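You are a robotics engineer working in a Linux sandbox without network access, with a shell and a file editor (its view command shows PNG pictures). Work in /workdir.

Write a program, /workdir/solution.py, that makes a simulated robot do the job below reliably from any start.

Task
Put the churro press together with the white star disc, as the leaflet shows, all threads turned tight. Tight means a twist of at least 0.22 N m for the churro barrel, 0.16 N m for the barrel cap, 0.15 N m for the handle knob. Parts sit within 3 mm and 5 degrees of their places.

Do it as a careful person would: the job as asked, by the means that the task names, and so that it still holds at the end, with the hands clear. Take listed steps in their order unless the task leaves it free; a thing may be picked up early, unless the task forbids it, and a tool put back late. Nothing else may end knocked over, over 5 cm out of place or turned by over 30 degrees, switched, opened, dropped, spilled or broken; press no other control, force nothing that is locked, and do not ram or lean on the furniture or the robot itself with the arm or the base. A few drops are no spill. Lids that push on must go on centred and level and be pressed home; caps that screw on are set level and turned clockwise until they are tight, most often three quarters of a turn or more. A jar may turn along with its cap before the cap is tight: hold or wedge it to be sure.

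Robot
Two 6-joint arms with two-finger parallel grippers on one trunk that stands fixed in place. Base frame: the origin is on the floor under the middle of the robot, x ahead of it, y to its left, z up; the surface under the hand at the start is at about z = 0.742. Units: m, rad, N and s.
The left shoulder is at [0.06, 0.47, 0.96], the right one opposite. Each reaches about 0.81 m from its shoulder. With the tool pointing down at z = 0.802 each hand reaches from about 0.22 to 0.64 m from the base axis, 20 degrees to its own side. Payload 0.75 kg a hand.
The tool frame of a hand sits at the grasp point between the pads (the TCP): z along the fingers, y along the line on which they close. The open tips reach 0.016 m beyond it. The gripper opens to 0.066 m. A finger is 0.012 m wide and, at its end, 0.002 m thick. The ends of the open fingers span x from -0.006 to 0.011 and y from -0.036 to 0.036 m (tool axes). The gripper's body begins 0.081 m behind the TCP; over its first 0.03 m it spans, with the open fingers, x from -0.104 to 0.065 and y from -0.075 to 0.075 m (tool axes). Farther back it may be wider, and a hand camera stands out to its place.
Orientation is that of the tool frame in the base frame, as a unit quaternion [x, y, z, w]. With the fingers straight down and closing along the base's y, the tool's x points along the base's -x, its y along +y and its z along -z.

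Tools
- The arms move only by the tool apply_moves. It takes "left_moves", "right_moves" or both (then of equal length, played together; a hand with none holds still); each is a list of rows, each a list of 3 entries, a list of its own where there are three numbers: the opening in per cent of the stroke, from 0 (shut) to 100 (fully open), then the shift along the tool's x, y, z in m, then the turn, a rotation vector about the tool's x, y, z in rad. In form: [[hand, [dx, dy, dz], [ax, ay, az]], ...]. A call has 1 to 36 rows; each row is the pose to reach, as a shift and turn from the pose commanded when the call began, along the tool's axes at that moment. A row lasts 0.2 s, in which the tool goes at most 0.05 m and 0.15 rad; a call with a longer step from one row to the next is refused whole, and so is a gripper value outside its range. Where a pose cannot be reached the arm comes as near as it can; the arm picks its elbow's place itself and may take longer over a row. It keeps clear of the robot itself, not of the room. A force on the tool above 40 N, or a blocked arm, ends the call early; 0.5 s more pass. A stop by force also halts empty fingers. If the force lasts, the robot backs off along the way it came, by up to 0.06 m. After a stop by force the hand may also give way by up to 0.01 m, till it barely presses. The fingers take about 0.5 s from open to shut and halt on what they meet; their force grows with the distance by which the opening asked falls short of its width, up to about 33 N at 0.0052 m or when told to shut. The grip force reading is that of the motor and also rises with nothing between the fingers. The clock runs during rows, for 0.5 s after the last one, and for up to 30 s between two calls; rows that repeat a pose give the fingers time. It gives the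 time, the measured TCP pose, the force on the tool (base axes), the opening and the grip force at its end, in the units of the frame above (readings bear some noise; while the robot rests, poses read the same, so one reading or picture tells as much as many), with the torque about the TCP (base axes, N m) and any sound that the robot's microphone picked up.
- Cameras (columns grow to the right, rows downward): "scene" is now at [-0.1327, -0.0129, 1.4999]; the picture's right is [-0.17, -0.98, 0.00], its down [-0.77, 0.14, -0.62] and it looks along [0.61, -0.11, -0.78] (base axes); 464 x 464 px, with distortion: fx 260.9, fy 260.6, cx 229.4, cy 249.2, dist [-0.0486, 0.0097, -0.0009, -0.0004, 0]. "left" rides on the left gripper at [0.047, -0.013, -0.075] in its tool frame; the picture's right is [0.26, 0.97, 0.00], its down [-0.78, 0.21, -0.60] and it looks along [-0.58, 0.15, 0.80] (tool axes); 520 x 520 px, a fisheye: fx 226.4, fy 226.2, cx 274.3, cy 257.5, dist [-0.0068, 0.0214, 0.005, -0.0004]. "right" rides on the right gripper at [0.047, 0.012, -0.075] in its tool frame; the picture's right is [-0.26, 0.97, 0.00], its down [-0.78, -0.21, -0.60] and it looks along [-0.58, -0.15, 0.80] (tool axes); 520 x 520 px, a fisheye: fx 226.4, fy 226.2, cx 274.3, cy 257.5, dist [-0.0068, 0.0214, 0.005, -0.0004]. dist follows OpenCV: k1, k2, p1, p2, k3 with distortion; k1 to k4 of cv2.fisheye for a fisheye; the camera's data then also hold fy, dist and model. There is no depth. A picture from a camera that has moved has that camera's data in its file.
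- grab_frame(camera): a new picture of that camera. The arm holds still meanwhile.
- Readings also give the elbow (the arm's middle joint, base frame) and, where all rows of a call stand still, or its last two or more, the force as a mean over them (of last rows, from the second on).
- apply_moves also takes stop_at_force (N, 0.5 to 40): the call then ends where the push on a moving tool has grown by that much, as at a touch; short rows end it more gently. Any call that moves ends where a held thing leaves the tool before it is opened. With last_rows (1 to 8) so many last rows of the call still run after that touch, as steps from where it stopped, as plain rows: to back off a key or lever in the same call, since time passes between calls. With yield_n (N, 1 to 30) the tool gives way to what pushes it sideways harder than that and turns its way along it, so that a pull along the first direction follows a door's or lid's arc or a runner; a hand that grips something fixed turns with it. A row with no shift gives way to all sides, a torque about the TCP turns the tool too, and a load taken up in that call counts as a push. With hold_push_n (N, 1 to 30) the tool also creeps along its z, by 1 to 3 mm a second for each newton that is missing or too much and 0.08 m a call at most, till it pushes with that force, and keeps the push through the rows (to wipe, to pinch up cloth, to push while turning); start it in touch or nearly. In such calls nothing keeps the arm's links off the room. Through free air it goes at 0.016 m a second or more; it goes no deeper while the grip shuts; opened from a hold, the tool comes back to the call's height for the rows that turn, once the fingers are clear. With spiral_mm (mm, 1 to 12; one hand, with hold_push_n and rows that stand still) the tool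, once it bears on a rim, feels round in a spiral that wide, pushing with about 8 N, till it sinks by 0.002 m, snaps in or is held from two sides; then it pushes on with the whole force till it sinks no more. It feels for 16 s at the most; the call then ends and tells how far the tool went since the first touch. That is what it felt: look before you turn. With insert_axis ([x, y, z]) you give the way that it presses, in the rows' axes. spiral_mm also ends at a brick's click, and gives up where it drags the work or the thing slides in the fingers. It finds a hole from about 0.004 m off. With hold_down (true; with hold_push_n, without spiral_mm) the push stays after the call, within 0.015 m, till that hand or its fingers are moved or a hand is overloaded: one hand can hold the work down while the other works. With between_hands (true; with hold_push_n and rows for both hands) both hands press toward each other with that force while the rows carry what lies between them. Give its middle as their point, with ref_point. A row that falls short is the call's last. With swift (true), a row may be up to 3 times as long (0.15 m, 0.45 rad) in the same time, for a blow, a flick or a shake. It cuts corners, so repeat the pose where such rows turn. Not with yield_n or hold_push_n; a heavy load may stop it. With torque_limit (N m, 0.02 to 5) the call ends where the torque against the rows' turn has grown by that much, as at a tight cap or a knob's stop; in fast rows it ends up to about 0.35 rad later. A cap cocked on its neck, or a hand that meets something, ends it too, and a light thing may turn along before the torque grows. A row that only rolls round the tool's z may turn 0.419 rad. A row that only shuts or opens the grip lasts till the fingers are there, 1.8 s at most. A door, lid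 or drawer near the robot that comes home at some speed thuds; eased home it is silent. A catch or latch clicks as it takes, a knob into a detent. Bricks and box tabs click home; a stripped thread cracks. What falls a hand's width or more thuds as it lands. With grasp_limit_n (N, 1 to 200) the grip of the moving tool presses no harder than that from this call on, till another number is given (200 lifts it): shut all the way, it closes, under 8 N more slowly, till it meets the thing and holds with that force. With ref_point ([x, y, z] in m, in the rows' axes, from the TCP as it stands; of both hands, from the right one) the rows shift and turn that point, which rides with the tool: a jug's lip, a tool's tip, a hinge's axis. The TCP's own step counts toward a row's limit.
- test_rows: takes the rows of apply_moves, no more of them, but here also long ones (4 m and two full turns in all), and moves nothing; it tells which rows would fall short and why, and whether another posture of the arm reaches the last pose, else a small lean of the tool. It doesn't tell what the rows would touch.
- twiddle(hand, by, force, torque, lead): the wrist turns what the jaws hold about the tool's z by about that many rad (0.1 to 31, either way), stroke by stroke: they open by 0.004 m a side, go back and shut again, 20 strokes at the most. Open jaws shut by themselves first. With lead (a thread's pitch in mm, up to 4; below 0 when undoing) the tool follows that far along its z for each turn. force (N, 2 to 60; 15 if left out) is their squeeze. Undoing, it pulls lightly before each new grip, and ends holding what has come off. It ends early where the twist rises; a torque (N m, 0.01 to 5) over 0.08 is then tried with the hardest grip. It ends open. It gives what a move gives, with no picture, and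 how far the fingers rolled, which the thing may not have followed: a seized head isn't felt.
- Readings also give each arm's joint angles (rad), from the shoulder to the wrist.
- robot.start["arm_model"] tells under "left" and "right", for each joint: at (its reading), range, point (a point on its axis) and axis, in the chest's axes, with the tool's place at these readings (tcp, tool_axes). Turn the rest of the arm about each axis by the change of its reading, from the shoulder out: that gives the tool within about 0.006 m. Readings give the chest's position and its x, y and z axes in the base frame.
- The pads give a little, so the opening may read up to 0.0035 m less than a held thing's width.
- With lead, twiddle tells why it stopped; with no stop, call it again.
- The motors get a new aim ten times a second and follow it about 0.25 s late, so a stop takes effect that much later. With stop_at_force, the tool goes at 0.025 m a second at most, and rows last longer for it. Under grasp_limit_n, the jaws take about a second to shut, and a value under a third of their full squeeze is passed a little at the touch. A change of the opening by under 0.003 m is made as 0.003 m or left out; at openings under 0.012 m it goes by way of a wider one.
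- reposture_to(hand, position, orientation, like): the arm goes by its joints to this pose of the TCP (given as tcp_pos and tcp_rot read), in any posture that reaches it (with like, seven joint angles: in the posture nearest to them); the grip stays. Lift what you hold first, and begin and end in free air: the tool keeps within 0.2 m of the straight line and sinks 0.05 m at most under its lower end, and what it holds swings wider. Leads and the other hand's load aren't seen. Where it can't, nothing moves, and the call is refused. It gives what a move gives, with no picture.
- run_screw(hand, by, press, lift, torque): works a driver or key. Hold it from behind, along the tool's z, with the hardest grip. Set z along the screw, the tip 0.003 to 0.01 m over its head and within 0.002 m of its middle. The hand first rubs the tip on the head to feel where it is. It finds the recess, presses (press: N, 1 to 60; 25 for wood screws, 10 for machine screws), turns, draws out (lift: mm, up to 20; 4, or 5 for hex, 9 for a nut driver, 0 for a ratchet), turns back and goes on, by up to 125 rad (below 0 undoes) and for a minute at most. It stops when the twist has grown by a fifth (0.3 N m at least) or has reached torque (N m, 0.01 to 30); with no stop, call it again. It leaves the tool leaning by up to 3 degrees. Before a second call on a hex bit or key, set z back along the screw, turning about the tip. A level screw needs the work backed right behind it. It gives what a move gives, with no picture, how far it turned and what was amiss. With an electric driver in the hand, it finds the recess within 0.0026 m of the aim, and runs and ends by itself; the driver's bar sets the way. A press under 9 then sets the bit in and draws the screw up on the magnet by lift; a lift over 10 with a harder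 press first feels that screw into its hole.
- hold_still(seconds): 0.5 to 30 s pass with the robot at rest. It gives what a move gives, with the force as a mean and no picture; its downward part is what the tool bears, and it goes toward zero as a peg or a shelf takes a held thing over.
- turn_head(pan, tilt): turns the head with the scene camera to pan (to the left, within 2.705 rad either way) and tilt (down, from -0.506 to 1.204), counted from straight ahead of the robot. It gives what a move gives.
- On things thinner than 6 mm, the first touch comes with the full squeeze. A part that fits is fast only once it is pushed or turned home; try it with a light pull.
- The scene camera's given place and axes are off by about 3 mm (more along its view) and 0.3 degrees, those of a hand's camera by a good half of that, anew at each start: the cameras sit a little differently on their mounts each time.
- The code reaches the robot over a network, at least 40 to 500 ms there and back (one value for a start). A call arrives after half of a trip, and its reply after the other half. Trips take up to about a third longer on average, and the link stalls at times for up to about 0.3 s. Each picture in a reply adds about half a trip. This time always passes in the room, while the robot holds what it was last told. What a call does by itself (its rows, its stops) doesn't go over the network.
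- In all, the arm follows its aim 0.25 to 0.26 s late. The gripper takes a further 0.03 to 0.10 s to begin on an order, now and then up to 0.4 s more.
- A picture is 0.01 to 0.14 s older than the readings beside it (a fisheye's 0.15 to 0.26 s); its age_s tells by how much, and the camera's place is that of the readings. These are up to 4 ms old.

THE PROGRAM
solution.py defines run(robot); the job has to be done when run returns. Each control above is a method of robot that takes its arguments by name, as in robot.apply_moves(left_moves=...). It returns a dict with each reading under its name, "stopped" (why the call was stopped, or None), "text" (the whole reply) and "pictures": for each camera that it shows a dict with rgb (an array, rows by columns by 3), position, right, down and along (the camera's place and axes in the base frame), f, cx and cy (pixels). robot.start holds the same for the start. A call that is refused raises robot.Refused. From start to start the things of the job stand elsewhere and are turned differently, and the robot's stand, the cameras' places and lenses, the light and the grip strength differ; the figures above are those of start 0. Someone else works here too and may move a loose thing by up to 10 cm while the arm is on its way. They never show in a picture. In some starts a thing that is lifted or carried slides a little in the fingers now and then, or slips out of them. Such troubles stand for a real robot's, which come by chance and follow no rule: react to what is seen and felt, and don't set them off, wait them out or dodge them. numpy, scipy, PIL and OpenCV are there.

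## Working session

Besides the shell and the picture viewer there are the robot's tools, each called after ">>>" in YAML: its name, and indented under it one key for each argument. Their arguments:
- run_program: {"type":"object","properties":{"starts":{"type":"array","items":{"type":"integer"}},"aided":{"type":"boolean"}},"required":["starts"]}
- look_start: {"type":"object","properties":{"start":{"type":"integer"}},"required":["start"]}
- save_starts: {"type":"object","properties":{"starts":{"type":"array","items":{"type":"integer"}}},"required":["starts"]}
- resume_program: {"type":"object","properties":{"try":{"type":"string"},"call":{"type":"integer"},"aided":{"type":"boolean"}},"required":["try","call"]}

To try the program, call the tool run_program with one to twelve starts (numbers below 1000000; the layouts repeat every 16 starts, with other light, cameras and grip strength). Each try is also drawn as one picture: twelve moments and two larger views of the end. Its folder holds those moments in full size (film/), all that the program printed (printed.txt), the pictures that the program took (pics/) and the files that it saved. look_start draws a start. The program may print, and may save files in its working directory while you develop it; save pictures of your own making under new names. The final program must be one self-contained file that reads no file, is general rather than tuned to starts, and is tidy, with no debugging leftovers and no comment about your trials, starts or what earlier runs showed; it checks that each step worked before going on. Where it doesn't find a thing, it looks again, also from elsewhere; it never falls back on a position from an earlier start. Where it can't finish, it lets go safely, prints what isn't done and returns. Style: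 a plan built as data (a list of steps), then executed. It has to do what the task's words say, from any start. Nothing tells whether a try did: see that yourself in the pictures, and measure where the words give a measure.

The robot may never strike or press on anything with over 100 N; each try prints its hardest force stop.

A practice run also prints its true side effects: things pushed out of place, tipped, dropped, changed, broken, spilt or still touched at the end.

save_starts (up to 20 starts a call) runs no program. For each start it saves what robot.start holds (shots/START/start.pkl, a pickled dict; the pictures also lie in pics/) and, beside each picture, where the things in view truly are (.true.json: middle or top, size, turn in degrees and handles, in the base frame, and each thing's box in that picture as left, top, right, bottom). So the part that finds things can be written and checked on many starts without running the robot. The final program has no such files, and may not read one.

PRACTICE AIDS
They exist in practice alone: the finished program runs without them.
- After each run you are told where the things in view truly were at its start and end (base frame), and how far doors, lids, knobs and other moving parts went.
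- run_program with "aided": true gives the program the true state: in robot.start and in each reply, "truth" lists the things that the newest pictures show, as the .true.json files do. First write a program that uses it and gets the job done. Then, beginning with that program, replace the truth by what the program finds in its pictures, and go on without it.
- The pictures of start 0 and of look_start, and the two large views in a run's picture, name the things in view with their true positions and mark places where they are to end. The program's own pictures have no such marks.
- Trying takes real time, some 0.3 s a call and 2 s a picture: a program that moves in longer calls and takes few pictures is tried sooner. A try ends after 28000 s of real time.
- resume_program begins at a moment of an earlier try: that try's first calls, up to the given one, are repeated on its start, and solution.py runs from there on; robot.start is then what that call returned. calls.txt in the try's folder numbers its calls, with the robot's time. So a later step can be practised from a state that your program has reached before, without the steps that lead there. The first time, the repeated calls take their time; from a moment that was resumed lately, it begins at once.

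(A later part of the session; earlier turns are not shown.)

```bash
cd /workdir && cat src/g_assembly.py src/h_plan.py
```

```text
# ---------------------------------------------------------------- assembling

@dataclass(frozen=True)
class Seat:
    """Where a part goes. Heights are those of its underside, on the axis of the part named."""
    base: str
    gates: tuple            # (part, height) of each opening that it has to meet, from the top down
    rest: float             # where it stops when it is only pushed
    tilts: tuple = None     # the range of holds in which either hand may bring it; None for the right, from above


@dataclass(frozen=True)
class Thread:
    turns: float
    pitch: float
    tight: float
    counter: str            # the part that the left hand holds against the turn
    grip: float             # how high on the part the right fingertips come


SEATS = {
    "star disc": Seat("foot", (("foot", 35.7 * MM),), 18 * MM, (-46 * DEG, 46 * DEG)),
    "ring": Seat("foot", (("foot", 35.7 * MM),), 23.6 * MM, (-46 * DEG, 46 * DEG)),
    "barrel": Seat("foot", (("foot", 35.7 * MM),), 33 * MM),
    "plunger": Seat("barrel", (("barrel", 120 * MM),), 0.5 * MM, (-31 * DEG, 91 * DEG)),
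    "cap": Seat("barrel", (("plunger", 172.7 * MM), ("barrel", 120 * MM)), 118.8 * MM),
    "handle": Seat("plunger", (("plunger", 172.7 * MM),), 149.7 * MM),
    "knob": Seat("plunger", (("plunger", 172.7 * MM),), 170.2 * MM),
}
THREADS = {
    "barrel": Thread(2, 3 * MM, 0.22, "foot", 104 * MM),
    "cap": Thread(2, 3 * MM, 0.16, "barrel", 1 * MM),
    "knob": Thread(6, 1 * MM, 0.15, "handle", 5 * MM),
}
COUNTER_HOLDS = {
    "foot": [Hold("left", tilt * DEG, 28 * MM) for tilt in (-60, -63)],
    "barrel": [Hold("left", -90 * DEG, height * MM) for height in (55, 70)],
    "handle": [Hold("left", tilt * DEG, 6 * MM, along=36 * MM) for tilt in (80, 90)],
}
WORKPLACE = np.array([0.34, -0.07])
# How far from the press each loose part has to lie, and how long a lane towards the left shoulder it has to leave.
ELBOW_ROOM = {"star disc": (0.075, 0), "ring": (0.075, 0), "plunger": (0.125, 0.25), "barrel": (0.11, 0),
              "cap": (0.11, 0), "handle": (0.13, 0), "knob": (0.11, 0)}
SPARE_TORQUE = 0.16  # what the friction of wrist and thread may take from the twist that is read
FIRST_TURN = 1.5     # how far a thread is turned by the grip that brought it
GAP = 5 * MM         # how far above an opening a part is lined up


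def workable(spots, margin=0.0):
    """Whether the right hand can point straight down on a press at these spots."""
    return (reach("right", spots) < 0.53 + margin) & (spots[..., 0] > NEAREST - margin)


def crowds(name, spots, sites, margin=0.0):
    """Whether a loose part at a spot is in the way of a press at a site."""
    room, length = ELBOW_ROOM[name]
    lane = unit(sided("left", SHOULDER)[:2, 3] - sites)
    along = np.clip(((spots - sites) * lane).sum(-1), 0, length)
    return norm(spots - sites - along[..., None] * lane) < room + margin


class Job(Workshop):
    """The steps of the leaflet. The right hand turns; the left hand holds against it."""

    def __init__(self, robot):
        super().__init__(robot)
        self.place, self.fitted, self.steadied = WORKPLACE, set(), None
        self.done = set()
        self.wound = {}  # how far each thread has been turned

    def press(self):
        return ["foot"] + self.world.borne("foot")

    def on_press(self, name):
        return name in self.press()

    def above(self, base, height, like=np.eye(4)):
        """The level pose at some height on a part's axis."""
        return shift(*carry(self.world.pose(base), (0, 0, height))) @ turn("z", heading(like))

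    def watch(self, side, name):
        """Looks at a part and the press with a hand's camera, and with that of the hand that holds the press."""
        self.world.let_slide("foot", MM)
        names = list({name, *self.press()})
        views = [self.look(camera, names, [name, "foot"]) for camera in ["left"] * (self.steadied == "handle") + [side]]
        support = {part: max(view.get(part, 0) for view in views) for part in set().union(*views)}
        if support.pop(name, 0) < SEEN:
            raise Setback(f"the {name} is not where it should be")
        if max(support.values(), default=1) < SEEN:
            raise Setback("the press is not where it should be")

    def glance(self):
        """Looks over the table with the head, to see whether a part has been moved."""
        support = self.look("scene")
        for name in self.loose():
            if support.get(name, 1) < 0.1 and not KINDS[name].wall:
                raise Setback(f"the {name} seems to have been moved")

    # ---- making room

    def loose(self):
        return [name for name in ELBOW_ROOM if self.world.bearer[name] == "table"]

    def shift_to(self, name, places):
        """Stands a part in the first of some places to which it can be brought."""
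        self.unblock(name)
        for pose in places:
            wanted = options(self.world, name, pose)
            if route(self.world, name, wanted):
                self.fetch(name, wanted)
                return self.set_down(name, pose)
        raise Setback(f"there is no place for the {name}")

    def handy(self, name, pose):
        """Whether the hand that fits a part could take it at that pose with the whole press standing at its place."""
        if SEATS[name].tilts or name == "barrel":
            return True
        world, barrel = copy.copy(self.world), KINDS["barrel"].shape.hull
        world.clutter = np.vstack([world.clutter, barrel * (1.3, 1.3, 1.75) + (*self.place, world.height())])
        return bool(options(world, name, pose, [hold for hold in holds(name, pose) if hold.side == "right"],
                            without=["foot", *itertools.takewhile(name.__ne__, SEATS)]))

    def set_aside(self, name, away_from=None):
        """Moves a part to where it is in the way neither of the press nor of the other part named."""
        def cost(spots):
            barred = crowds(name, spots, self.place, 15 * MM)
            if away_from:
                barred |= norm(spots - self.world.middle(away_from)[:2]) < 0.22
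            return np.where(barred, np.inf, abs(remoteness(spots) - 0.15 * (name == "plunger")))

        self.shift_to(name, (pose for poses in berths(self.world, name, 0, cost) for pose in poses
                             if self.handy(name, pose)))

    def unblock(self, name):
        """Sees to it that a hand can take a part, moving away others that keep both hands from it."""
        world = self.world
        for _ in range(6):
            pose = world.pose(name)
            if options(world, name, pose):
                if not on_edge(name, pose):
                    return
                self.topple(name)
                continue
            blockers = self.loose()
            for other in sorted(blockers, key=lambda other: -norm(world.middle(other) - world.middle(name))):
                if options(world, name, pose, without=set(blockers) - {other}):
                    blockers.remove(other)
            movable = [other for other in blockers if options(world, other, world.pose(other))]
            if not (movable and options(world, name, pose, without=blockers)):
                break
            self.set_aside(movable[0], name)
        self.fitted.discard("foot")  # the press may have to make way
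        raise Setback(f"no hand can take the {name} as it lies")

    def pinned(self, name):
        """Whether the press keeps both hands from a loose part."""
        world, pose = self.world, self.world.pose(name)
        return (not options(world, name, pose, without=self.loose())
                and options(world, name, pose, without=self.loose() + self.press()))

    def site(self, name):
        """Stands the foot where both hands can work on it, and moves the parts that would be in their way."""
        world = self.world
        self.empty_hands()
        pinned = list(filter(self.pinned, self.loose()))

        def cost(spots):
            crowding = sum(crowds(part, world.middle(part)[:2], spots) for part in self.loose())
            crowding += sum(10 * crowds(part, world.middle(part)[:2], spots, 10 * MM) for part in pinned)
            return np.where(workable(spots), norm(spots - WORKPLACE) + 0.08 * crowding, np.inf)

        spots = free_spots(world, [*set(self.loose()).difference(pinned), *self.press()], 36 * MM, cost)
        here = world.pose(name)[:2, 3]
        best = next(filter(self.carriage, spots), here) if "barrel" in self.fitted else next(spots, None)
        if best is None:
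            raise Setback("there is no room to work")
        stays = lean(world.pose(name)) < 0.1 and (cost(here) < cost(best) + 0.06 or norm(here - best) < 15 * MM)
        self.place = here if stays else best
        for part in (part for part in self.loose() if part not in pinned):
            if crowds(part, world.middle(part)[:2], self.place) or not self.handy(part, world.pose(part)):
                self.set_aside(part)
        if not stays and "barrel" in self.fitted:
            self.move_press(best)
        elif not stays:
            self.shift_to(name, [shift(*best, world.height())])
        self.fitted.add(name)

    def carriage(self, spot, without=ELBOW_ROOM):
        """The hand and the stance in which the press is best taken by its barrel to be carried to a spot, or None."""
        world, pose, without = self.world, self.world.pose("barrel"), [*self.press(), *without]
        among = [hold for hold in holds("barrel") if abs(hold.tilt) > 70 * DEG]
        here, there = (options(world, "barrel", each, among, 25 * MM, without)
                       for each in (pose, shift(*spot - pose[:2, 3]) @ pose))
        hold = min(here.keys() & there, key=lambda hold: here[hold].cost + there[hold].cost, default=None)
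        return hold and (hold.side, here[hold])

    def move_press(self, spot):
        side, way = self.carriage(spot, ()) or (None, None)
        if not way:
            raise Setback("there is no room to carry the press")
        self.approach("barrel", side, way)
        self.arms[side].grip(0)
        if not self.clasps(self.arms[side], "barrel"):
            raise Setback("the fingers missed the barrel")
        self.world.put("foot", side, self.world.pose("foot"))
        self.lift("foot")
        self.set_down("foot", shift(*spot, self.world.height()))

    # ---- putting parts on

    def well_held(self, name):
        """Whether a part is in a hand; if it is to be turned, along the axis of the right wrist."""
        side = self.world.root(name)
        if SEATS[name].tilts:
            return side in SIDES
        return side == "right" and lean(DOWN @ self.world.relative(name, side)) < 12 * DEG

    def bring(self, name):
        """Fetches a part and holds it over its place."""
        world, seat = self.world, SEATS[name]
        top = self.above(*seat.gates[0], world.pose(seat.base))
        low = top if seat.base == "foot" else self.above(seat.base, seat.rest, top)
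        lift = (top - low)[2, 3] + 12 * MM + 2 * KINDS[name].bite
        among = ([hold for hold in holds(name) if seat.tilts[0] < hold.tilt < seat.tilts[1]] if seat.tilts
                 else [Hold("right", 0, KINDS[name].grips[0])])
        if not self.well_held(name):
            self.release()
            self.empty_hands()
            self.glance()
            self.unblock(name)
            self.fetch(name, options(world, name, low, among, lift, self.press()))
        return self.hover(name, low, lift, self.press())

    def line_up(self, name, like, base, height):
        """Centres a held part at some height on the axis of another."""
        world, arm = self.world, self.holder(name)
        arm.glide(self.tool_for(name, self.above(base, height + 2 * MM, like)), 3 * MM)
        for slack in (1, 1, 1, 1, 1.5, 2, 3):
            self.watch(arm.side, name)
            if not self.well_held(name):
                raise Setback(f"the {name} has swung in the fingers")
            goal = self.above(base, height, like)
            off = gap(goal, world.pose(name)) / slack
            if norm(off[:2]) < 0.7 * MM and abs(off[2]) < 2 * MM and norm(off[3:5]) < 2 * DEG:
                return
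            arm.settle(self.tool_for(name, goal), world.relative(name, arm.side)[:3, 3], 0.5 * MM, 1.5 * MM)
        raise Setback(f"the {name} does not come into line with the {base}")

    def drop_in(self, name):
        """Lays a flat part into the foot."""
        if self.on_press(name):
            return self.inspect(name)
        world, seat = self.world, SEATS[name]
        like, arm = self.bring(name), self.holder(name)
        world.let_slide("foot", 2 * MM)
        self.watch(arm.side, name)
        self.line_up(name, like, "foot", seat.gates[0][1] + 4 * MM)
        self.let_go(name, 3 * MM)
        self.leave(name)
        arm.glide(shift(z=25 * MM) @ arm.tool)
        self.check_seated(arm.side, name)

    def level(self, name):
        """How high a part should sit on its base by now."""
        pitch = THREADS[name].pitch if name in THREADS else 0
        return SEATS[name].rest - pitch * self.wound.get(name, 0) / (2 * np.pi)

    def leave(self, name, within=1.5 * MM):
        """Takes a part to sit in its place."""
        base = SEATS[name].base
        self.world.put(name, base, self.above(base, self.level(name), self.world.pose(name)))
        self.world.loosen(name, within * np.array([0.6, 0.6, 1]), within * np.array([17, 17, 35 * bool(KINDS[name].symmetry)]))

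    def check_seated(self, side, name):
        self.watch(side, name)
        pose = self.world.relative(name, SEATS[name].base)
        doubt = np.sqrt(self.world.doubt.diagonal()[self.world.at[name]])
        off = abs(np.r_[pose[:3, 3] - self.level(name) * UP, lean(pose)]) - 2 * doubt[:4]
        if (off > (2.5 * MM, 2.5 * MM, 3 * MM, 5 * DEG)).any():
            self.fitted.discard(name)
            raise Setback(f"the {name} does not sit in its place")
        self.fitted.add(name)

    def inspect(self, name):
        """Looks from several sides at a part that has been left on the press, until it is seen to sit in its place."""
        arm = self.arms["right"]
        self.park("left")
        for roll in np.linspace(-1.2, 1.2, 4):
            arm.gape = STROKE
            arm.travel(self.astride(SEATS[name].base, self.level(name) + KINDS[name].shape.height + 30 * MM, roll))
            if name in FLAT:
                self.confirm("right", "foot")
                self.rake(roll)
            self.leave(name)
            with contextlib.suppress(Setback):
                return self.check_seated("right", name)
        raise Setback(f"the {name} does not sit in its place")

    def rake(self, roll):
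        """Pushes whatever has caught on the rim of the foot inwards from two sides, and then down."""
        arm = self.arms["right"]
        for gape, height in MM * np.array([(66, 1.8), (46, 18), (38, -8), (38, 20)]):
            tool = self.world.tool("right", self.astride("foot", KINDS["foot"].shape.height + height, roll))
            arm.grip(gape, 8)
            arm.glide(tool, 4 * MM, free=height > 0)
            if gape > KINDS["foot"].width:
                arm.settle(tool, within=MM, height=MM)

    def push(self, name, like, base, height):
        """Lowers a held part to some height on the axis of another, coaxing it wherever it catches."""
        before = 110 * MM
        while self.sink(name, self.above(base, height, like)) > 3 * MM:
            self.world.unsettle(name, 2 * MM)
            self.watch(self.world.root(name), name)
            short = self.world.relative(name, base)[2, 3] - height
            if short < 5 * MM:
                return
            if short > before - 2 * MM:
                raise Setback(f"the {name} stopped {short / MM:.0f} mm short")
            before = short
            self.coax(name)

    def coax(self, name):
        """Presses on a held part that has caught: turning it to and fro if it is held from above, else harder."""
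        arm = self.holder(name)
        angles = () if SEATS[name].tilts else (0.15, -0.15, 0.8, -0.8, 0) if KINDS[name].symmetry else (-0.3, 0)
        arm.play([arm.pressing(arm.q, 12 if angles else 24)] * 3)
        start, level = arm.aim[5], arm.tool[2, 3]
        for angle in angles:
            if arm.tool[2, 3] > level - 3 * MM or not angle:
                arm.play([np.r_[arm.aim[:5], roll] for roll in np.linspace(arm.aim[5], start + angle, 12)])

    def put_on(self, name):
        """Pushes a part onto its seat, and starts its thread if it has one."""
        if name in self.fitted:
            return
        if self.on_press(name):
            return self.inspect(name)
        world, seat, thread = self.world, SEATS[name], THREADS.get(name)
        like, arm = self.bring(name), self.holder(name)
        if thread:
            if thread.counter != "foot":
                self.steady(thread.counter)
            seated = arm.nearest(self.tool_for(name, self.above(seat.base, seat.rest, like)), arm.q)
            first, last = self.free_roll(arm.q, seated)
            first = max(first, min(arm.q[5], last - FIRST_TURN))
            like = turn("z", arm.q[5] - first) @ like
            arm.roll_to(first)
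        world.let_slide("foot", 2 * MM)
        self.watch(arm.side, name)
        for gate, following in zip(seat.gates, seat.gates[1:] + (None,)):
            self.line_up(name, like, gate[0], gate[1] + GAP)
            if following:
                self.push(name, like, following[0], following[1] + 24 * MM)
                world.unsettle(gate[0], 3 * MM)
        self.push(name, like, seat.base, seat.rest)
        if thread:
            self.wound[name] = 0.0
            self.stroke(name, min(first + FIRST_TURN, last))
        arm.ease()
        if name == "plunger":  # its short piston would let it lean
            self.look(arm.side, self.press())
            arm.settle(self.tool_for(name, self.above(seat.base, seat.rest, like)), PADS, MM)
        self.let_go(name)
        self.leave(name)
        self.check_seated(arm.side, name)
        if not thread:
            self.withdraw(arm)

    def withdraw(self, arm):
        arm.glide(arm.tool @ shift(z=-RETREAT), 12 * MM)

    # ---- holding against the turn

    def steady(self, name):
        """Takes a part of the press with the left hand."""
        world, arm = self.world, self.arms["left"]
        if self.steadied == name:
            return
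        ways = options(world, name, world.pose(name), COUNTER_HOLDS[name], without=self.press())
        if not ways:
            raise Setback(f"there is no room to hold the {name}")
        way = min(ways.values(), key=lambda stance: stance.cost)
        offset = shift(*-world.pose(name)[:3, 3]) @ way.tool
        arm.gape = min(KINDS[name].width + 22 * MM, STROKE)
        arm.travel(arm.nearest(way.tool @ shift(z=-60 * MM), way.q))
        for back in (30 * MM, 0):
            self.look("left", self.press())
            arm.glide(shift(*world.pose(name)[:3, 3]) @ offset @ shift(z=-back))
        arm.settle(shift(*world.pose(name)[:3, 3]) @ offset, within=1.2 * MM)
        arm.grip(0)
        self.steadied = name
        if not self.clasps(arm, name):
            raise Setback(f"the left fingers missed the {name}")

    def release(self):
        if self.steadied:
            arm = self.arms["left"]
            arm.ease()
            arm.grip(KINDS[self.steadied].width + 22 * MM)
            self.steadied = None
            self.withdraw(arm)
            self.world.let_slide("foot", 2 * MM)

    # ---- turning

    def free_roll(self, *postures):
        """The widest range in which the right wrist can roll at these postures."""
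        arm, clearance = self.arms["right"], Clearance(self.world, "right", self.press())
        clearance.load = clearance.load[:0]
        angles = np.arange(-2.8, 2.81, 0.05)
        rooms = np.array([min(clearance.room(np.r_[q[:5], angle], min(arm.opening + 8 * MM, STROKE)) for q in postures) for angle in angles])
        runs, _ = ndimage.label(rooms > min(12 * MM, rooms.max() - 11 * MM))
        free = angles[runs == 1 + np.bincount(runs)[1:].argmax()]
        log("roll", free[0], free[-1], rooms.min(), rooms.max())
        return free[0], free[-1]

    def astride(self, name, height, roll):
        """The right arm's posture with its fingertips around a part of the press."""
        q = self.arms["right"].nearest(self.above(name, height + FINGERTIP[0, 2]) @ DOWN, PARKED)
        return np.r_[q[:5], roll]

    def unwound(self, name):
        """How far a thread is still to be turned."""
        return 2 * np.pi * THREADS[name].turns - self.wound[name]

    def stroke(self, name, last):
        """Turns the part in the right hand until the wrist is at that angle, feeling its twist towards the end.

        Gives 1 if it is tight (or run down, if the left hand does not hold against it), a third if the fingers
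        have slipped on it well beyond the twist that is asked for, and else 0."""
        arm, thread = self.arms["right"], THREADS[name]
        arm.play([arm.pressing(arm.q, 5 if self.steadied else 15)] * 2)
        twists, width = [0], arm.opening
        while arm.aim[5] < last - 0.02 and arm.opening > width - 1.5 * MM:
            drawing = arm.twist() > 0.14 or (self.steadied and -0.4 < self.unwound(name) < 0)
            before, step = arm.q[5], 0.035 if drawing else np.clip(self.unwound(name) - 0.7, 0.14, 1.5)
            arm.roll_to(min(arm.aim[5] + step, last))
            self.wound[name] += arm.q[5] - before
            twists.append(arm.twist())
            log("twist", arm.twist(), round(self.unwound(name), 2), arm.opening, tr(name), tr(thread.counter))
            if min(twists[-2:]) > thread.tight + SPARE_TORQUE * bool(self.steadied):
                return 1
            if self.unwound(name) < -0.1 and not self.steadied:
                return 1
        return (self.unwound(name) < 0 and max(twists) > thread.tight + SPARE_TORQUE / 2) / 3

    def screw(self, name):
        """Turns a part of the press, stroke by stroke, as far as it goes."""
        world, arm, thread = self.world, self.arms["right"], THREADS[name]
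        gape = KINDS[name].width + 10 * MM
        arm.grip(gape)
        first, last = self.free_roll(self.astride(name, thread.grip, 0))
        if norm((arm.tool - world.tool("right", self.astride(name, thread.grip, 0)))[:3, 3]) > 30 * MM:
            arm.travel(self.astride(name, thread.grip + 75 * MM, (first + last) / 2))
            self.watch("right", name)
        limit, home = min(self.unwound(name), 0) - 2 * np.pi, 0
        while self.unwound(name) > limit:
            arm.glide(world.tool("right", self.astride(name, thread.grip, arm.q[5])))
            arm.roll_to(first)
            arm.settle(world.tool("right", self.astride(name, thread.grip, first)), within=MM, height=2 * MM)
            arm.grip(0)
            if not self.clasps(arm, name):
                raise Setback(f"the fingers missed the {name}")
            home += self.stroke(name, last)
            arm.ease()
            arm.grip(gape)
            world.placed[name][2, 3] -= thread.pitch * (arm.q[5] - first) / (2 * np.pi)
            world.loosen(name, (0, 0, 0.3 * MM * (arm.q[5] - first)), (0, 0, 0))
            world.let_slide("foot", 2 * MM)
            self.watch("right", name)
            log("depth", world.relative(name, SEATS[name].base)[:3, 3] * 1e3, round(self.level(name) * 1e3, 1), tr(name), tr(SEATS[name].base))
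            if home > 0.99:
                return self.withdraw(arm)
            if self.steadied and not self.clasps(self.arms["left"], self.steadied):
                raise Setback(f"the left fingers have lost the {self.steadied}")
        self.tug(name)
        raise Setback(f"the {name} does not draw tight")

    def tug(self, name):
        """Pulls lightly on a part. If its thread has not caught, it comes off and stays in the right hand."""
        world, arm = self.world, self.arms["right"]
        arm.grip(0)
        held, before = world.relative(name, "right"), (arm.tool - world.pose("left"))[2, 3]
        arm.play([arm.pressing(arm.q, -12)] * 4)
        if (arm.tool - world.pose("left"))[2, 3] > before + 7 * MM and self.clasps(arm, name):
            world.put(name, "right", arm.tool @ held)
            world.unsettle(name, 2 * MM)
            del self.wound[name]

    def tighten(self, name):
        self.steady(THREADS[name].counter)
        self.screw(name)
        self.release()
        self.wound[name] = 2 * np.pi * THREADS[name].turns
        self.check_seated("right", name)

    def square_up(self, name):
        """Turns the plunger's square so that the handle will point at the left hand."""
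        world, arm = self.world, self.arms["right"]
        grasp = COUNTER_HOLDS["handle"][0].grasp(KINDS["handle"])
        ways = stances(Clearance(world, "left", self.press(), alone=True), "handle", self.above(name, SQUARE[0]), grasp,
                       every=10 * DEG)
        if not ways:
            raise Setback("there is no room to hold the handle")
        wanted = heading(ways[0].tool @ inverse(grasp))
        arm.travel(self.astride(name, SQUARE[0] + 45 * MM, 0))
        arm.grip(24 * MM)
        world.unsettle(name, 2 * MM)
        self.watch("right", "cap")
        for k in range(4):
            arm.glide(world.tool("right", self.astride(name, SQUARE[0] + (5 + k) * MM, 0.7 * k)) @ shift(-2 * MM))
            arm.grip(0)
            flat = 0 < 2 * SQUARE_HALF - arm.opening < 3 * MM
            if flat:
                arm.roll_to(arm.q[5] + wrap(heading(arm.tool) - wanted, np.pi / 2))
                arm.ease()
            log("square", arm.opening, heading(arm.tool) / DEG, tr(name))
            arm.grip(22 * MM)
            if flat:
                found = wanted + wrap(heading(arm.tool) - wanted, np.pi / 2)
                world.placed[name] = world.placed[name] @ turn("z", found - heading(world.pose(name)))
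                return self.withdraw(arm)
        raise Setback("the fingers do not find the flats of the plunger's square")

    # ---- after a setback

    def disengage(self):
        """Brings both hands into free air, with what they still hold."""
        world = self.world
        self.steadied = None
        for side in SIDES[::-1]:
            arm = self.arms[side]
            arm.ease()
            for name in world.borne(side)[:1]:
                arm.play([arm.aim] * 4)
                if name in self.wound:
                    self.leave(name)
                elif not self.clasps(arm, name):
                    world.lose(name)
                    world.fallen.add(name)
            if world.borne(side):
                name = world.borne(side)[0]
                top = max(carry(world.pose(part), KINDS[part].shape.points)[:, 2].max() for part in self.press())
                threaded = name != "foot" and norm((world.pose(name) - world.pose("foot"))[:2, 3]) < 30 * MM
                arm.glide(shift(z=25 * MM + threaded * max(top - world.pose(name)[2, 3], 0)) @ arm.tool)
            else:
                if not arm.gape:
                    arm.grip(arm.opening + 16 * MM)
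                if Clearance(world, side).room(arm.q, arm.opening) < 25 * MM:
                    self.withdraw(arm)

    def recover(self, afresh):
        """Finds out anew where everything is. To begin afresh, the hands also put down what they hold."""
        self.disengage()
        self.survey()
        self.wound = {name: angle for name, angle in self.wound.items() if self.on_press(name)}
        self.fitted = {*filter(self.on_press, self.fitted), *self.wound}
        if norm(self.world.pose("foot")[:2, 3] - self.place) > 15 * MM:
            self.fitted.discard("foot")
        if afresh:
            self.empty_hands()

    def stand_back(self):
        for deed in (self.disengage, self.empty_hands, lambda: self.park("right"), lambda: self.park("left")):
            try:
                deed()
            except Exception as trouble:
                print(f"standing back: {trouble}")
# ---------------------------------------------------------------- the plan

PLAN = [
    ("site", "foot"),
    ("drop_in", "star disc"),
    ("drop_in", "ring"),
    ("put_on", "barrel"),
    ("screw", "barrel"),
    ("tighten", "barrel"),
    ("put_on", "plunger"),
    ("put_on", "cap"),
    ("tighten", "cap"),
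    ("square_up", "plunger"),
    ("put_on", "handle"),
    ("put_on", "knob"),
    ("tighten", "knob"),
]
ATTEMPTS = 6


def execute(job, plan):
    """Carries out the steps in turn; after a setback, also those again whose part has left its place."""
    setbacks, bearings = collections.Counter(), bool(job.done)
    while (step := next((step for step in plan if step not in job.done), None)) and setbacks[step] < ATTEMPTS:
        action, name = step
        try:
            if bearings:
                getattr(job, action)(name)
                job.done.add(step)
            else:
                job.recover(setbacks[step] > 1)
                job.done = {(action, name) for action, name in job.done if name in job.fitted}
                bearings = True
        except Exception as trouble:  # a setback, a refused call or anything unforeseen
            print(f"{action} {name}: {trouble}")
            setbacks[step] += 1
            bearings = False


def run(robot):
    job = Job(robot)
    execute(job, PLAN)
    job.stand_back()
    undone = [" ".join(step) for step in PLAN if step not in job.done]
    if undone:
        print("Not done:", ", ".join(undone))
    else:
        print("The churro press is put together and its threads are tight.")
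```

```bash
cd /workdir && cat src/c_vision.py
```

```text
# ---------------------------------------------------------------- seeing

TABLE_HEIGHT = 0.742
TABLE_COLOUR = np.array([120.0, 155.0, 125.0])
SEEN = 0.42  # the share of an outline that has to lie on edges
CELL = 4 * MM
GRID = np.stack(np.meshgrid(np.arange(0.14, 0.95, CELL), np.arange(-0.6, 0.7, CELL), indexing="ij"), -1)
MOUNTS = {"left": nudged(np.eye(4), [0.04714, -0.01387, -0.07633, -0.54384, -0.41833, 1.26447]),
          "right": nudged(np.eye(4), [0.04647, 0.01221, -0.07487, -0.44804, -0.58298, 1.76])}
PADS = np.array([0, 0, 10 * MM])  # where a held part is pinched, in the tool frame
# A finger's outline as its camera sees it (tool axes, y counted from the pad). The first three edges are exact.
FINGER = MM * np.array([(-25.9, 6.87, -51.26), (-1.65, -0.03, 15.88), (8.3, 0.4, 17.27), (17.4, 22.15, -30.07),
                        (31, 27, -42), (34, 28, -56), (30, 28, -74), (-38, 7, -74)])


def plane(height):
    return np.dstack([GRID, np.full(GRID.shape[:2], height)])


def sample(image, pixels, smooth=cv2.INTER_LINEAR):
    """The image's values at an array of pixels, 0 outside it."""
    if not pixels.size:
        return np.zeros(pixels.shape[:-1] + image.shape[2:], image.dtype)
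    spots = pixels.astype(np.float32).reshape(len(pixels), -1, 2)
    return cv2.remap(image, spots, None, smooth).reshape(pixels.shape[:-1] + image.shape[2:])


class Picture:
    """One frame of a camera, with the place it was taken from and a map for each colour."""

    def __init__(self, camera, shot, eye, readings):
        self.camera, self.shot, self.eye, self.readings = camera, shot, eye, readings
        self.clear = np.ones(shot["rgb"].shape[:2], np.float32)
        self.rgb = self.maps = None

    def project(self, points, eye=None):
        x, y, z = np.moveaxis(carry(inverse(self.eye if eye is None else eye), points), -1, 0)
        k = self.shot["dist"]
        if self.shot["model"] == "fisheye":
            off = np.hypot(x, y) + 1e-12
            angle = np.arctan2(off, z)
            scale = angle * np.polyval([*k[3::-1], 1], angle ** 2) / off
            u, v = x * scale, y * scale
        else:
            x, y = np.clip([x, y] / np.maximum(z, 1e-3), -3, 3)
            square = x * x + y * y
            scale = np.polyval([k[4], k[1], k[0], 1], square)
            u = x * scale + 2 * k[2] * x * y + k[3] * (square + 2 * x * x)
            v = y * scale + 2 * k[3] * x * y + k[2] * (square + 2 * y * y)
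        return np.stack([self.shot["cx"] + self.shot["f"] * u, self.shot["cy"] + self.shot["fy"] * v], -1)

    def mask_hand(self, tool, opening):
        """Marks what the camera's own hand and the rim of its lens hide."""
        clear = np.zeros(self.clear.shape, np.uint8)
        cv2.circle(clear, (round(self.shot["cx"]), round(self.shot["cy"])), round(1.14 * self.shot["f"]), 1, -1)
        rail = MM * np.array([(22, -200, -70), (22, 200, -70), (22, 200, -120), (22, -200, -120)])
        for corners in [(FINGER + (0, opening / 2, 0)) * (1, way, 1) for way in (1, -1)] + [rail]:
            line = np.linspace(corners, np.roll(corners, -1, 0), 30, axis=1).reshape(-1, 3)
            cv2.fillPoly(clear, [self.project(carry(tool, line)).round().astype(np.int32)], 0)
        self.clear = cv2.erode(clear, np.ones((7, 7), np.uint8), borderValue=0).astype(np.float32)

    def shows(self, points):
        return sample(self.clear, self.project(points)) > 0.99

    def develop(self, table_colour):
        """Balances the colours on the table's green, keeping what is overexposed white, and sorts them."""
        self.rgb = (self.shot["rgb"] * (TABLE_COLOUR / table_colour)).astype(np.float32)
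        clipped = ramp(self.shot["rgb"].astype(np.float32), 238, 252) * (self.rgb.max(-1, keepdims=True) - self.rgb)
        smooth = cv2.GaussianBlur(self.rgb + clipped, (0, 0), 0.6) + 4
        red, green, blue = np.moveaxis(smooth, -1, 0)
        total = red + green + blue
        warm, sallow, light = (red - green) / total, (green - blue) / total, total / TABLE_COLOUR.sum()
        grey = ramp(warm, -0.065, -0.02) * ramp(warm + sallow, 0.17, 0.1) * ramp(warm + sallow, -0.12, -0.06)
        table = ramp(warm, -0.025, -0.06) * ramp(sallow, -0.03, 0.01)
        near = [cv2.dilate(image, np.ones((5, 5), np.uint8)) for image in (table, ramp(warm, 0.03, 0.06))]
        grey *= ramp(warm, 0.045, 0.025) * (1 - near[0] * near[1])  # not where a warm colour blurs into the green
        maps = {"red": ramp(warm - 1.5 * abs(sallow), 0.02, 0.14),
                "blue": ramp(warm + sallow, 0, -0.15),
                "yellow": ramp(sallow - 0.5 * warm, 0.11, 0.19),
                "white": grey * ramp(light, 0.55, 0.85),
                "steel": grey,
                "dark": np.max([ramp(light, 0.75, 0.45) * ramp(abs(warm - 0.003), 0.09, 0.045),
                                ramp(light, 0.5, 0.38) * ramp(abs(red - green), 40, 25),
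                                grey * ramp(light, 1.2, 0.95)], axis=0),
                "wood": ramp(warm, 0, 0.06) * ramp(sallow, 0.03, 0.07) * ramp(sallow, 0.28, 0.2),
                "green": table,
                "other": 1 - table,
                "glare": ramp(light, 1.15, 1.45) * (1 - table)}
        self.maps = {colour: image.astype(np.float32) for colour, image in maps.items()}

    def tint(self, paints, pixels):
        """How much each row of pixels has the colour given for that row."""
        values = np.zeros(pixels.shape[:-1])
        for paint in set(paints):
            values[paints == paint] = sample(self.maps[COLOURS[paint]], pixels[paints == paint])
        return values

    def outward(self, points, runs, sides):
        """The pixels of edge points and the edges' outward normals in the picture."""
        pixels = self.project(points)
        normals = unit(self.project(points + 1e-4 * runs) - pixels)[:, ::-1] * (1, -1)
        way = np.sign(((self.project(points + 1e-4 * sides) - pixels) * normals).sum(1))
        return pixels, normals * way[:, None]

    def edges(self, pixels, normals, paints, plain, spans):
        """How far along each normal the best edge lies, and whether there is one within its span.

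        An edge has to lead out of the given colour, unless it is marked plain: then any step will do."""
        steps = np.arange(-np.ceil(spans.max()) - 3, np.ceil(spans.max()) + 3.1, 0.5)
        lines = pixels[:, None] + steps[:, None] * normals[:, None]
        beside = (normals[:, ::-1] * (1, -1))[:, None]
        colours = sum(sample(self.rgb, lines + k * beside, cv2.INTER_CUBIC) for k in (-1, 0, 1)) / 3
        sharp = 2 * norm(ndimage.gaussian_filter1d(colours, 1.2, axis=1, order=1))
        tint = self.tint(paints, lines)
        glossy = np.maximum(tint, 0.65 * sample(self.maps["glare"], lines))
        leaves = np.where(plain[:, None], 1, np.maximum(*(np.roll(t, 4, 1) - np.roll(t, -4, 1) for t in (tint, glossy))))
        mirrors = (paints == COLOURS.index("steel")) & (spans < 4)
        leaves[mirrors] = 0.45 + 0.3 * leaves[mirrors]
        peaks = (sharp >= np.roll(sharp, 1, 1)) & (sharp > np.roll(sharp, -1, 1)) & (sharp > 5)
        within = (abs(steps) <= spans[:, None]) & (sample(self.clear, lines) > 0.99)
        merit = (peaks & within) * ramp(leaves, 0.3, 0.7) * np.minimum(sharp, 40)
        merit *= np.exp(-0.7 * (steps / spans[:, None]) ** 2)
        rows, best = np.arange(len(pixels)), merit.argmax(1)
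        before, peak, after = (sharp[rows, np.clip(best + k, 0, len(steps) - 1)] for k in (-1, 0, 1))
        between = np.clip(0.5 * (before - after) / np.minimum(before - 2 * peak + after, -1e-6), -1, 1)
        return steps[best] + 0.5 * between, merit[rows, best] > 0


@dataclass
class Outline:
    """The edge points of one thing that a picture should show."""
    points: np.ndarray
    pixels: np.ndarray
    normals: np.ndarray
    paints: np.ndarray
    plain: np.ndarray           # which of them have their own colour behind them
    motion: np.ndarray = None   # how their pixels move with the filter's state
    blur: np.ndarray = None     # how many pixels from its edge each may lie


class World:
    """A Kalman filter over the errors of the arms and cameras, the table's height and the poses of the parts.

    Each part's pose is kept relative to what bears it: the table, a hand or another part."""

    PLAY = np.array([0.6 * MM] * 3 + [0.25 * DEG] * 3)

    def __init__(self):
        doubts = {"table": [12 * MM], "scene": [4 * MM] * 3 + [0.35 * DEG] * 3}
        for side in SIDES:
            doubts[side, "offset"] = [0.025, 0.025, 0.03, 0.05, 0.045, 0.045]
            doubts[side, "sag"] = [0, 0.002, 0.002, 0, 0.004, 0]
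            doubts[side, "play"] = self.PLAY
            doubts[side, "mount"] = [2 * MM] * 3 + [0.15 * DEG] * 3
        doubts.update({name: np.zeros(6) for name in KINDS})
        ends = np.cumsum([len(doubt) for doubt in doubts.values()])
        self.at = {key: np.arange(end - len(doubts[key]), end) for key, end in zip(doubts, ends)}
        self.state = np.zeros(ends[-1])
        self.doubt = np.diag(np.concatenate(list(doubts.values())) ** 2)
        self.bearer, self.placed = {}, {}
        self.readings, self.joints, self.opening = {}, {}, {}
        self.table_colour = {}
        self.bare = GRID[50:115:3, 110:230:3].reshape(-1, 2)
        self.clutter = np.zeros((0, 3))
        self.missing, self.fallen = set(), set()
        self.body_margin = 0.0  # grows whenever the robot has had to keep an arm off its body

    # ---- what is believed

    def height(self):
        return self.pose("table")[2, 3]

    def bend(self, side, q, state=None):
        """By how much the joints truly stand beyond their readings."""
        state = self.state if state is None else state
        return state[self.at[side, "offset"]] + state[self.at[side, "sag"]] * (burden(q) - (0, 7, 3, 0, 0, 0))

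    def tool(self, side, q, state=None):
        state = self.state if state is None else state
        return nudged(links(side, q + self.bend(side, q, state))[2], state[self.at[side, "play"]])

    def postures(self, side, tool):
        """The joint readings at which the tool truly has a pose."""
        found = postures(side, nudged(tool, -self.state[self.at[side, "play"]]))
        return [q - self.bend(side, q - self.bend(side, q)) for q in found]

    def pose(self, name, state=None):
        state = self.state if state is None else state
        if name == "table":
            return shift(z=TABLE_HEIGHT + state[self.at[name][0]])
        if name in SIDES:
            return self.tool(name, self.joints[name], state)
        return self.pose(self.bearer[name], state) @ nudged(self.placed[name], state[self.at[name]])

    def relative(self, name, frame):
        return inverse(self.pose(frame)) @ self.pose(name)

    def entries(self, name):
        """The entries of the state on which a pose depends."""
        if name in SIDES:
            return [i for key in ("offset", "sag", "play") for i in self.at[name, key]]
        return list(self.at[name]) + (self.entries(self.bearer[name]) if name in KINDS else [])

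    def root(self, name):
        return self.root(self.bearer[name]) if name in KINDS else name

    def borne(self, name):
        """All that rests on a thing, however indirectly."""
        return [each for part, bearer in self.bearer.items() if bearer == name for each in [part] + self.borne(part)]

    def put(self, name, bearer, pose):
        """Takes a part to be at that pose of the base frame, borne by that thing."""
        self.bearer[name], self.placed[name] = bearer, inverse(self.pose(bearer)) @ pose
        self.state[self.at[name]] = self.doubt[self.at[name]] = self.doubt[:, self.at[name]] = 0
        self.missing.discard(name)

    def loosen(self, name, shifts, turns, pivot=None):
        """Allows that a part has moved by about so much along and about its bearer's axes."""
        lever = np.eye(6)
        if pivot is not None:
            lever[:3, 3:] = np.cross(self.placed[name][:3, 3] - pivot, np.eye(3))
        self.doubt[np.ix_(self.at[name], self.at[name])] += lever @ np.diag(np.r_[shifts, turns] ** 2) @ lever.T

    def let_slide(self, name, by):
        """Allows that a part has slid on the table."""
        spins = KINDS[name].symmetry or abs(self.pose(name)[2, 2]) < 0.9
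        self.loosen(name, (by, by, 0), (0, 0, min(by / 0.06, 0.2) if spins else 0))

    def unsettle(self, name, by):
        """Allows that a part has moved by about so much, in the ways that its bearer leaves free."""
        if self.bearer[name] == "table":
            self.let_slide(name, by)
            if by > 5 * MM and name in self.fallen:  # it may lie across an edge
                self.loosen(name, (0, 0, 4 * MM), (0.15, 0.15, 0))
        elif self.bearer[name] in SIDES:
            swings = np.minimum(np.array([5, 25, 5]) * by, (0.03, 0.2, 0.03)) * min(KINDS[name].wobble, 1)
            self.loosen(name, (by, by / 10, by), swings, PADS)
        else:
            self.loosen(name, (by / 4, by / 4, by), (6 * by, 6 * by, 30 * by * bool(KINDS[name].symmetry)))

    def lay(self, name, pose, within):
        self.put(name, "table", pose)
        self.loosen(name, (0, 0, 0.15 * MM), (0.1 * DEG, 0.1 * DEG, 0))
        self.let_slide(name, within)

    def ground(self, spots, margin=0.0):
        """The height of the table, or of the board, at some spots."""
        if "board" not in self.bearer:
            return self.height()
        board = self.pose("board")
        beyond = (abs((spots[..., :2] - board[:2, 3]) @ board[:2, :2]) - BOARD_HALF).max(-1)
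        return self.height() + BOARD_HEIGHT * (beyond < margin)

    def lose(self, name):
        """Forgets where a part is."""
        self.bearer[name] = "table"
        self.missing.add(name)

    def present(self):
        gone = self.missing.union(*map(self.borne, self.missing))
        return [name for name in self.bearer if name not in gone]

    def middle(self, name):
        return carry(self.pose(name), KINDS[name].shape.middle)

    # ---- what a camera should see

    def eye(self, camera, shot, state):
        if camera in SIDES:
            return self.pose(camera, state) @ nudged(MOUNTS[camera], state[self.at[camera, "mount"]])
        given = shift(*shot["position"])
        given[:3, :3] = Rotation.from_matrix(np.c_[shot["right"], shot["down"], shot["along"]]).as_matrix()
        return given @ nudged(np.eye(4), state[self.at["scene"]])

    def picture(self, camera, shot):
        picture = Picture(camera, shot, self.eye(camera, shot, self.state), self.readings)
        self.mask(picture)
        bare = np.c_[self.bare, np.full(len(self.bare), self.height())]
        bare = bare[picture.shows(bare)]
        bare = bare[spread(picture.project(bare), 8)]
        hidden = self.strike(picture.eye[:3, 3], bare, {name: self.pose(name) for name in self.present()})[0] < 1.1
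        colours = sample(cv2.blur(shot["rgb"], (3, 3)), picture.project(bare[~hidden])).astype(float) + 1
        green = (colours[:, 1] ** 2 > 1.25 * colours[:, 0] * colours[:, 2]) & (colours[:, 1] > 40)
        if green.sum() > 20:
            self.table_colour[camera] = np.median(colours[green], axis=0)
        picture.develop(self.table_colour.get(camera, TABLE_COLOUR))
        return picture

    def mask(self, picture):
        """Marks where the robot hides the view."""
        if picture.camera in SIDES:
            picture.mask_hand(self.pose(picture.camera), self.opening[picture.camera])
        for side in set(SIDES) - {picture.camera}:
            centres, radii = self.balls(side, self.joints[side], self.opening[side])
            sight = unit(centres - picture.eye[:3, 3])
            first = unit(np.cross(sight, (0.3, 0.5, 0.8)))
            angle = np.arange(12)[:, None, None] * np.pi / 6
            rims = centres + 1.15 * radii[:, None] * (np.cos(angle) * first + np.sin(angle) * np.cross(sight, first))
            for rim in picture.project(rims).swapaxes(0, 1)[sight @ picture.eye[:3, 2] > 0.2]:
                cv2.fillConvexPoly(picture.clear, rim.round().astype(np.int32), 0)

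    def balls(self, side, q, opening):
        """The centres and radii of balls that fill an arm, the fingers first."""
        elbow, wrist, tool = links(side, q + self.bend(side, q))
        hand = hand_balls(side, opening)
        forearm = wrist[:3, 3] + np.linspace(0.1, 1, 10)[:, None] * (elbow[:3, 3] - wrist[:3, 3])
        centres = carry(nudged(tool, self.state[self.at[side, "play"]]), hand[:, :3])
        return np.vstack([centres, forearm]), np.r_[hand[:, 3], np.full(10, 38 * MM)]

    def strike(self, eye, points, poses):
        """How far along the rays through the points the first of the parts is met, and its paint."""
        depth, paint = np.full(len(points), np.inf), np.full(len(points), -1)
        for name, pose in poses.items():
            hit, colour = KINDS[name].shape.strike(pose, eye, points)
            depth, paint = np.minimum(depth, hit), np.where(hit < depth, colour, paint)
        return depth, paint

    def outline(self, picture, name, poses):
        eye = picture.eye[:3, 3]
        points, runs, sides, paints, creases = KINDS[name].shape.contour(poses[name], eye)
        pixels, normals = picture.outward(points, runs, sides)
        keep = spread(np.c_[pixels, 2 * normals, 3 * creases], 2.5 if picture.camera in SIDES else 1.5)
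        keep = keep[picture.shows(points[keep])]
        depth, behind = self.strike(eye, points[keep] + 0.15 * MM * sides[keep], poses)
        pale = [COLOURS.index("white"), COLOURS.index("steel")]
        plain = creases[keep] | (behind == paints[keep]) | (np.isin(behind, pale) & np.isin(paints[keep], pale))
        seen = depth > 0.997
        keep = keep[seen]
        return Outline(points[keep], pixels[keep], normals[keep], paints[keep], plain[seen])

    def finger_outline(self, picture, tool):
        edges = [(corners[k] + part * (corners[k + 1] - corners[k]), unit(corners[k + 1] - corners[k]), side)
                 for corners in ((FINGER + (0, self.opening[picture.camera] / 2, 0)) * (1, way, 1) for way in (1, -1))
                 for k, side, parts in ((0, (-1, 0, 0), np.linspace(0, 0.96, 30)),
                                        (1, (0, 0, 1), np.linspace(0.25, 0.75, 8)),
                                        (2, (1, 0, 0.3), np.linspace(0.1, 1, 30))) for part in parts]
        points, runs, sides = np.array(edges, float).swapaxes(0, 1) @ tool[:3, :3].T
        points = points + tool[:3, 3]
        return Outline(points, *picture.outward(points, runs, sides),
                       np.full(len(edges), COLOURS.index("other")), np.zeros(len(edges), bool))

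    # ---- learning from a picture

    def tracer(self, picture, names):
        """A function that gives, for any state, the named outlines (a side stands for its fingers)."""
        camera = picture.camera
        entries = self.entries(camera) + list(self.at[camera, "mount"]) if camera in SIDES else self.at["scene"]
        eye_slope = slope(lambda x: self.eye(camera, picture.shot, x), self.state, entries)
        slopes = {name: slope(lambda x: self.pose(name, x), self.state, self.entries(name)) for name in names}

        def trace(state):
            picture.eye = self.eye(camera, picture.shot, state)
            poses = {name: self.pose(name, state) for name in self.present()}
            for name in names:
                pose = self.pose(name, state)
                line = self.finger_outline(picture, pose) if name in SIDES else self.outline(picture, name, poses)
                if len(line.points) >= 10:
                    steep = np.dstack([picture.project(line.points + 1e-5 * axis) - line.pixels for axis in np.eye(3)]) / 1e-5
                    own, eye = (np.dstack([steep, np.cross((line.points - frame[:3, 3])[:, None], steep)])
                                for frame in (pose, picture.eye))
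                    line.motion = own @ slopes[name] - eye @ eye_slope
                    line.blur = np.hypot(1, KINDS.get(name, Kind).rough * norm(steep).mean(1))
                    yield name, line

        return trace

    def guess(self, picture, names):
        """Draws states from the belief and gives the one that best puts the parts on their colours."""
        trace, state, random = self.tracer(picture, names), self.state, np.random.default_rng(0)
        sizes, axes = np.linalg.eigh(self.doubt)
        for width in (1.3, 0.6, 0.3, 0.15):
            draws = (random.normal(size=(800, len(state))) * width * np.sqrt(abs(sizes))) @ axes.T
            draws[0], merits = 0, np.zeros(len(draws))
            for _, line in trace(state):
                some = random.permutation(np.flatnonzero(~line.plain))[:40]
                pixels, normals = line.pixels[some, None] + draws @ line.motion[some].swapaxes(1, 2), line.normals[some, None]
                merits += (picture.tint(line.paints[some], pixels - 2 * normals)
                           - 0.7 * picture.tint(line.paints[some], pixels + (2 + 3 * width) * normals)).sum(0)
            state = state + draws[merits.argmax()]
        return state

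    def fit(self, picture, names, start=None):
        """Fits the named outlines to the edges. Gives the state, its doubt, and the share of each that lies on edges."""
        trace, state = self.tracer(picture, names), self.state if start is None else start
        for narrowing in (1, 0.8, 0.55, 0.35, 0.2, 0.1, 0, 0) if start is None else (0.3, 0.3, 0.2, 0.1, 0, 0):
            information, pull, support = np.zeros_like(self.doubt), np.zeros_like(state), {}
            for name, line in trace(state):
                rows, blur = (line.motion * line.normals[:, :, None]).sum(1), line.blur
                spans = 1.9 * blur + narrowing * np.minimum(2.5 * np.sqrt(abs(((rows @ self.doubt) * rows).sum(1))), 26)
                offs, found = picture.edges(line.pixels, line.normals, line.paints, line.plain, spans)
                found &= ~line.plain | (spans < 4 * blur)
                weights = found / ((spans / 5) ** 2 + offs ** 2) / (1 + found.sum() / 25)
                weights /= 1 if picture.camera in SIDES else 6
                swell = weights @ rows / (weights.sum() + 16 / blur.mean() ** 2)  # blur may widen a whole outline
                weighted = (rows - swell) * weights[:, None]
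                information += weighted.T @ rows
                pull += weighted.T @ (offs + rows @ (state - self.state))
                flanks = line.pixels[:, None] + np.array([[-2.5], [2.5]]) * (blur[:, None] * line.normals)[:, None]
                counts = np.where(line.plain | (picture.tint(line.paints, flanks).min(1) > 0.6), 0.3, 1)
                support[name] = float((found & (abs(offs) < blur)) @ counts / counts.sum())
            doubt = np.linalg.solve(np.eye(len(state)) + self.doubt @ information, self.doubt)
            state = self.state + doubt @ pull
        return state, (doubt + doubt.T) / 2, support

    def accept(self, picture, state, doubt):
        self.state, self.doubt = state, doubt
        picture.eye = self.eye(picture.camera, picture.shot, state)

    def learn_mount(self, picture):
        """Finds how a hand's camera sits from where its fingers appear."""
        picture.clear[:] = 1
        state, doubt, support = self.fit(picture, [picture.camera])
        good = support[picture.camera] > SEEN
        self.accept(picture, *((state, doubt) if good else (self.state, self.doubt)))
        self.mask(picture)

    def slips(self, name):
        """States in which a held part has slid in the fingers or swung about them, or in which a fitted one leans."""
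        if self.bearer[name] in SIDES:
            down, lever = -self.pose(self.bearer[name])[2, :3], self.placed[name][:3, 3] - PADS
            cases = [(sunk, 0) for sunk in range(-12, 45, 4)] + list(itertools.product((0, -9), range(-45, 46, 10)))
            twists = [np.r_[carry(turn("y", swung * DEG), lever) - lever + sunk * MM * down, 0, swung * DEG, 0]
                      for sunk, swung in cases]
        else:
            twists = [np.r_[0, 0, 0, *leans, 0] for leans in itertools.product(DEG * np.arange(-3, 4), repeat=2)]
        return [self.state + twist @ np.eye(len(self.state))[self.at[name]] for twist in twists]

    def seek(self, picture, names, unsure, by):
        """Fits a picture as if some parts had moved by about so much. Gives the likeliest state and its support."""
        trial = copy.copy(self)
        trial.doubt = self.doubt.copy()
        for name in unsure:
            trial.unsettle(name, by)
        if by > 5 * MM and self.bearer[unsure[0]] != "table":
            fits = [trial.fit(picture, unsure, start) for start in trial.slips(unsure[0])]
        else:
            fits = [trial.fit(picture, names, start) for start in (None, trial.guess(picture, names))]
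        state, _, support = max(fits, key=lambda fit: sum(fit[2].values())
                                - 4 * norm((fit[0] - self.state)[self.at[unsure[0]][:3]]))
        return state, support

    def learn(self, picture, names=None, sought=()):
        """Updates the belief from a picture, leaving out parts that are not as believed. Gives their support.

        Loose parts may have moved a little, and those sought a good deal."""
        names = [name for name in self.present() if names is None or name in names]
        for name in names:
            self.unsettle(name, (0.6 if self.bearer[name] in SIDES else 0.15) * MM)
        state, doubt, support = self.fit(picture, names)
        loose = [name for name in names if self.bearer[name] not in KINDS]
        rounds = [(5 * MM, 0.7, dict.fromkeys([*loose, *sought]))]
        rounds += [(15 * MM, 0.6, [name]) for name in sought if name in (*loose, "plunger")]
        for by, least, movable in rounds:
            unsure = [name for name in movable if support.get(name, 1) < least]
            start, freer = self.seek(picture, names, unsure, by) if unsure else (None, {})
            moved = [name for name in unsure if freer.get(name, 0) > max(support[name] + 0.15, 0.55)]
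            for name in moved:
                self.unsettle(name, by)
            if moved:
                state, doubt, support = self.fit(picture, names, start)
        if min(support.values(), default=1) < SEEN:
            state, doubt, _ = self.fit(picture, [name for name in support if support[name] >= SEEN], state)
        self.accept(picture, state, doubt)
        return support

    def read(self, reply):
        """Takes the readings. The farther an arm has moved, the more of what was seen of its play is forgotten."""
        self.readings = {key: value for key, value in reply.items() if key.startswith(SIDES)}
        for side in SIDES:
            q, at = np.delete(reply[side + "_joint angles"], 2), self.at[side, "play"]
            reach = slope(lambda x: links(side, x)[2], q, range(6))[:3]
            q += np.linalg.pinv(reach, 0.05) @ (reply[side + "_tcp_pos"] - links(side, q)[2][:3, 3])  # read more finely
            kept = np.exp(-np.sqrt(max(abs(q - self.joints.get(side, q)).sum() - 0.002, 0)) / 2)
            self.joints[side], self.opening[side] = q, reply[side + "_opening"]
            self.state[at] *= kept
            self.doubt[at] *= kept
            self.doubt[:, at] *= kept
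            self.doubt[at, at] += (1 - kept ** 2) * self.PLAY ** 2


def hand_balls(side, opening):
    """Rows (x, y, z, radius) of balls that fill a hand, in its tool frame."""
    finger = FINGER_BALLS + (0, opening / 2, 0, 0)
    return np.vstack([finger, finger * (1, -1, 1, 1), BODY_BALLS * (1, -1 if side == "left" else 1, 1, 1)])


FINGER_BALLS = MM * np.array(
    [(x, 1.5, 14.5, 2) for x in (-3, 2, 7)] + [(x, 3, 9, 3.5) for x in (-3, 2, 7)]
    + [(x, 5.5, 1, 5.5) for x in (-3, 6)] + [(x, 9, -9, 8) for x in (-5, 7)]
    + [(x, 13, -22, 11) for x in (-8, 8)] + [(x, 16, -38, 12) for x in (-14, 0, 15)]
    + [(x, 17, -57, 14) for x in (-18, 0, 18)])
BODY_BALLS = MM * np.array(
    [(x, y, -85, 20) for x in (-23, 7) for y in (-62, -37, -12, 12, 37, 62)] + [(34, 12, -86, 13), (53, 12, -82, 16)]
    + [(x, y, z, 17) for x, z in ((-103, -110), (-80, -120), (-55, -123)) for y in (-10, 10)]
    + [(-5, 0, -120, 38), (0, 0, -150, 42), (0, 0, -180, 38), (0, 0, -203, 36)])
```

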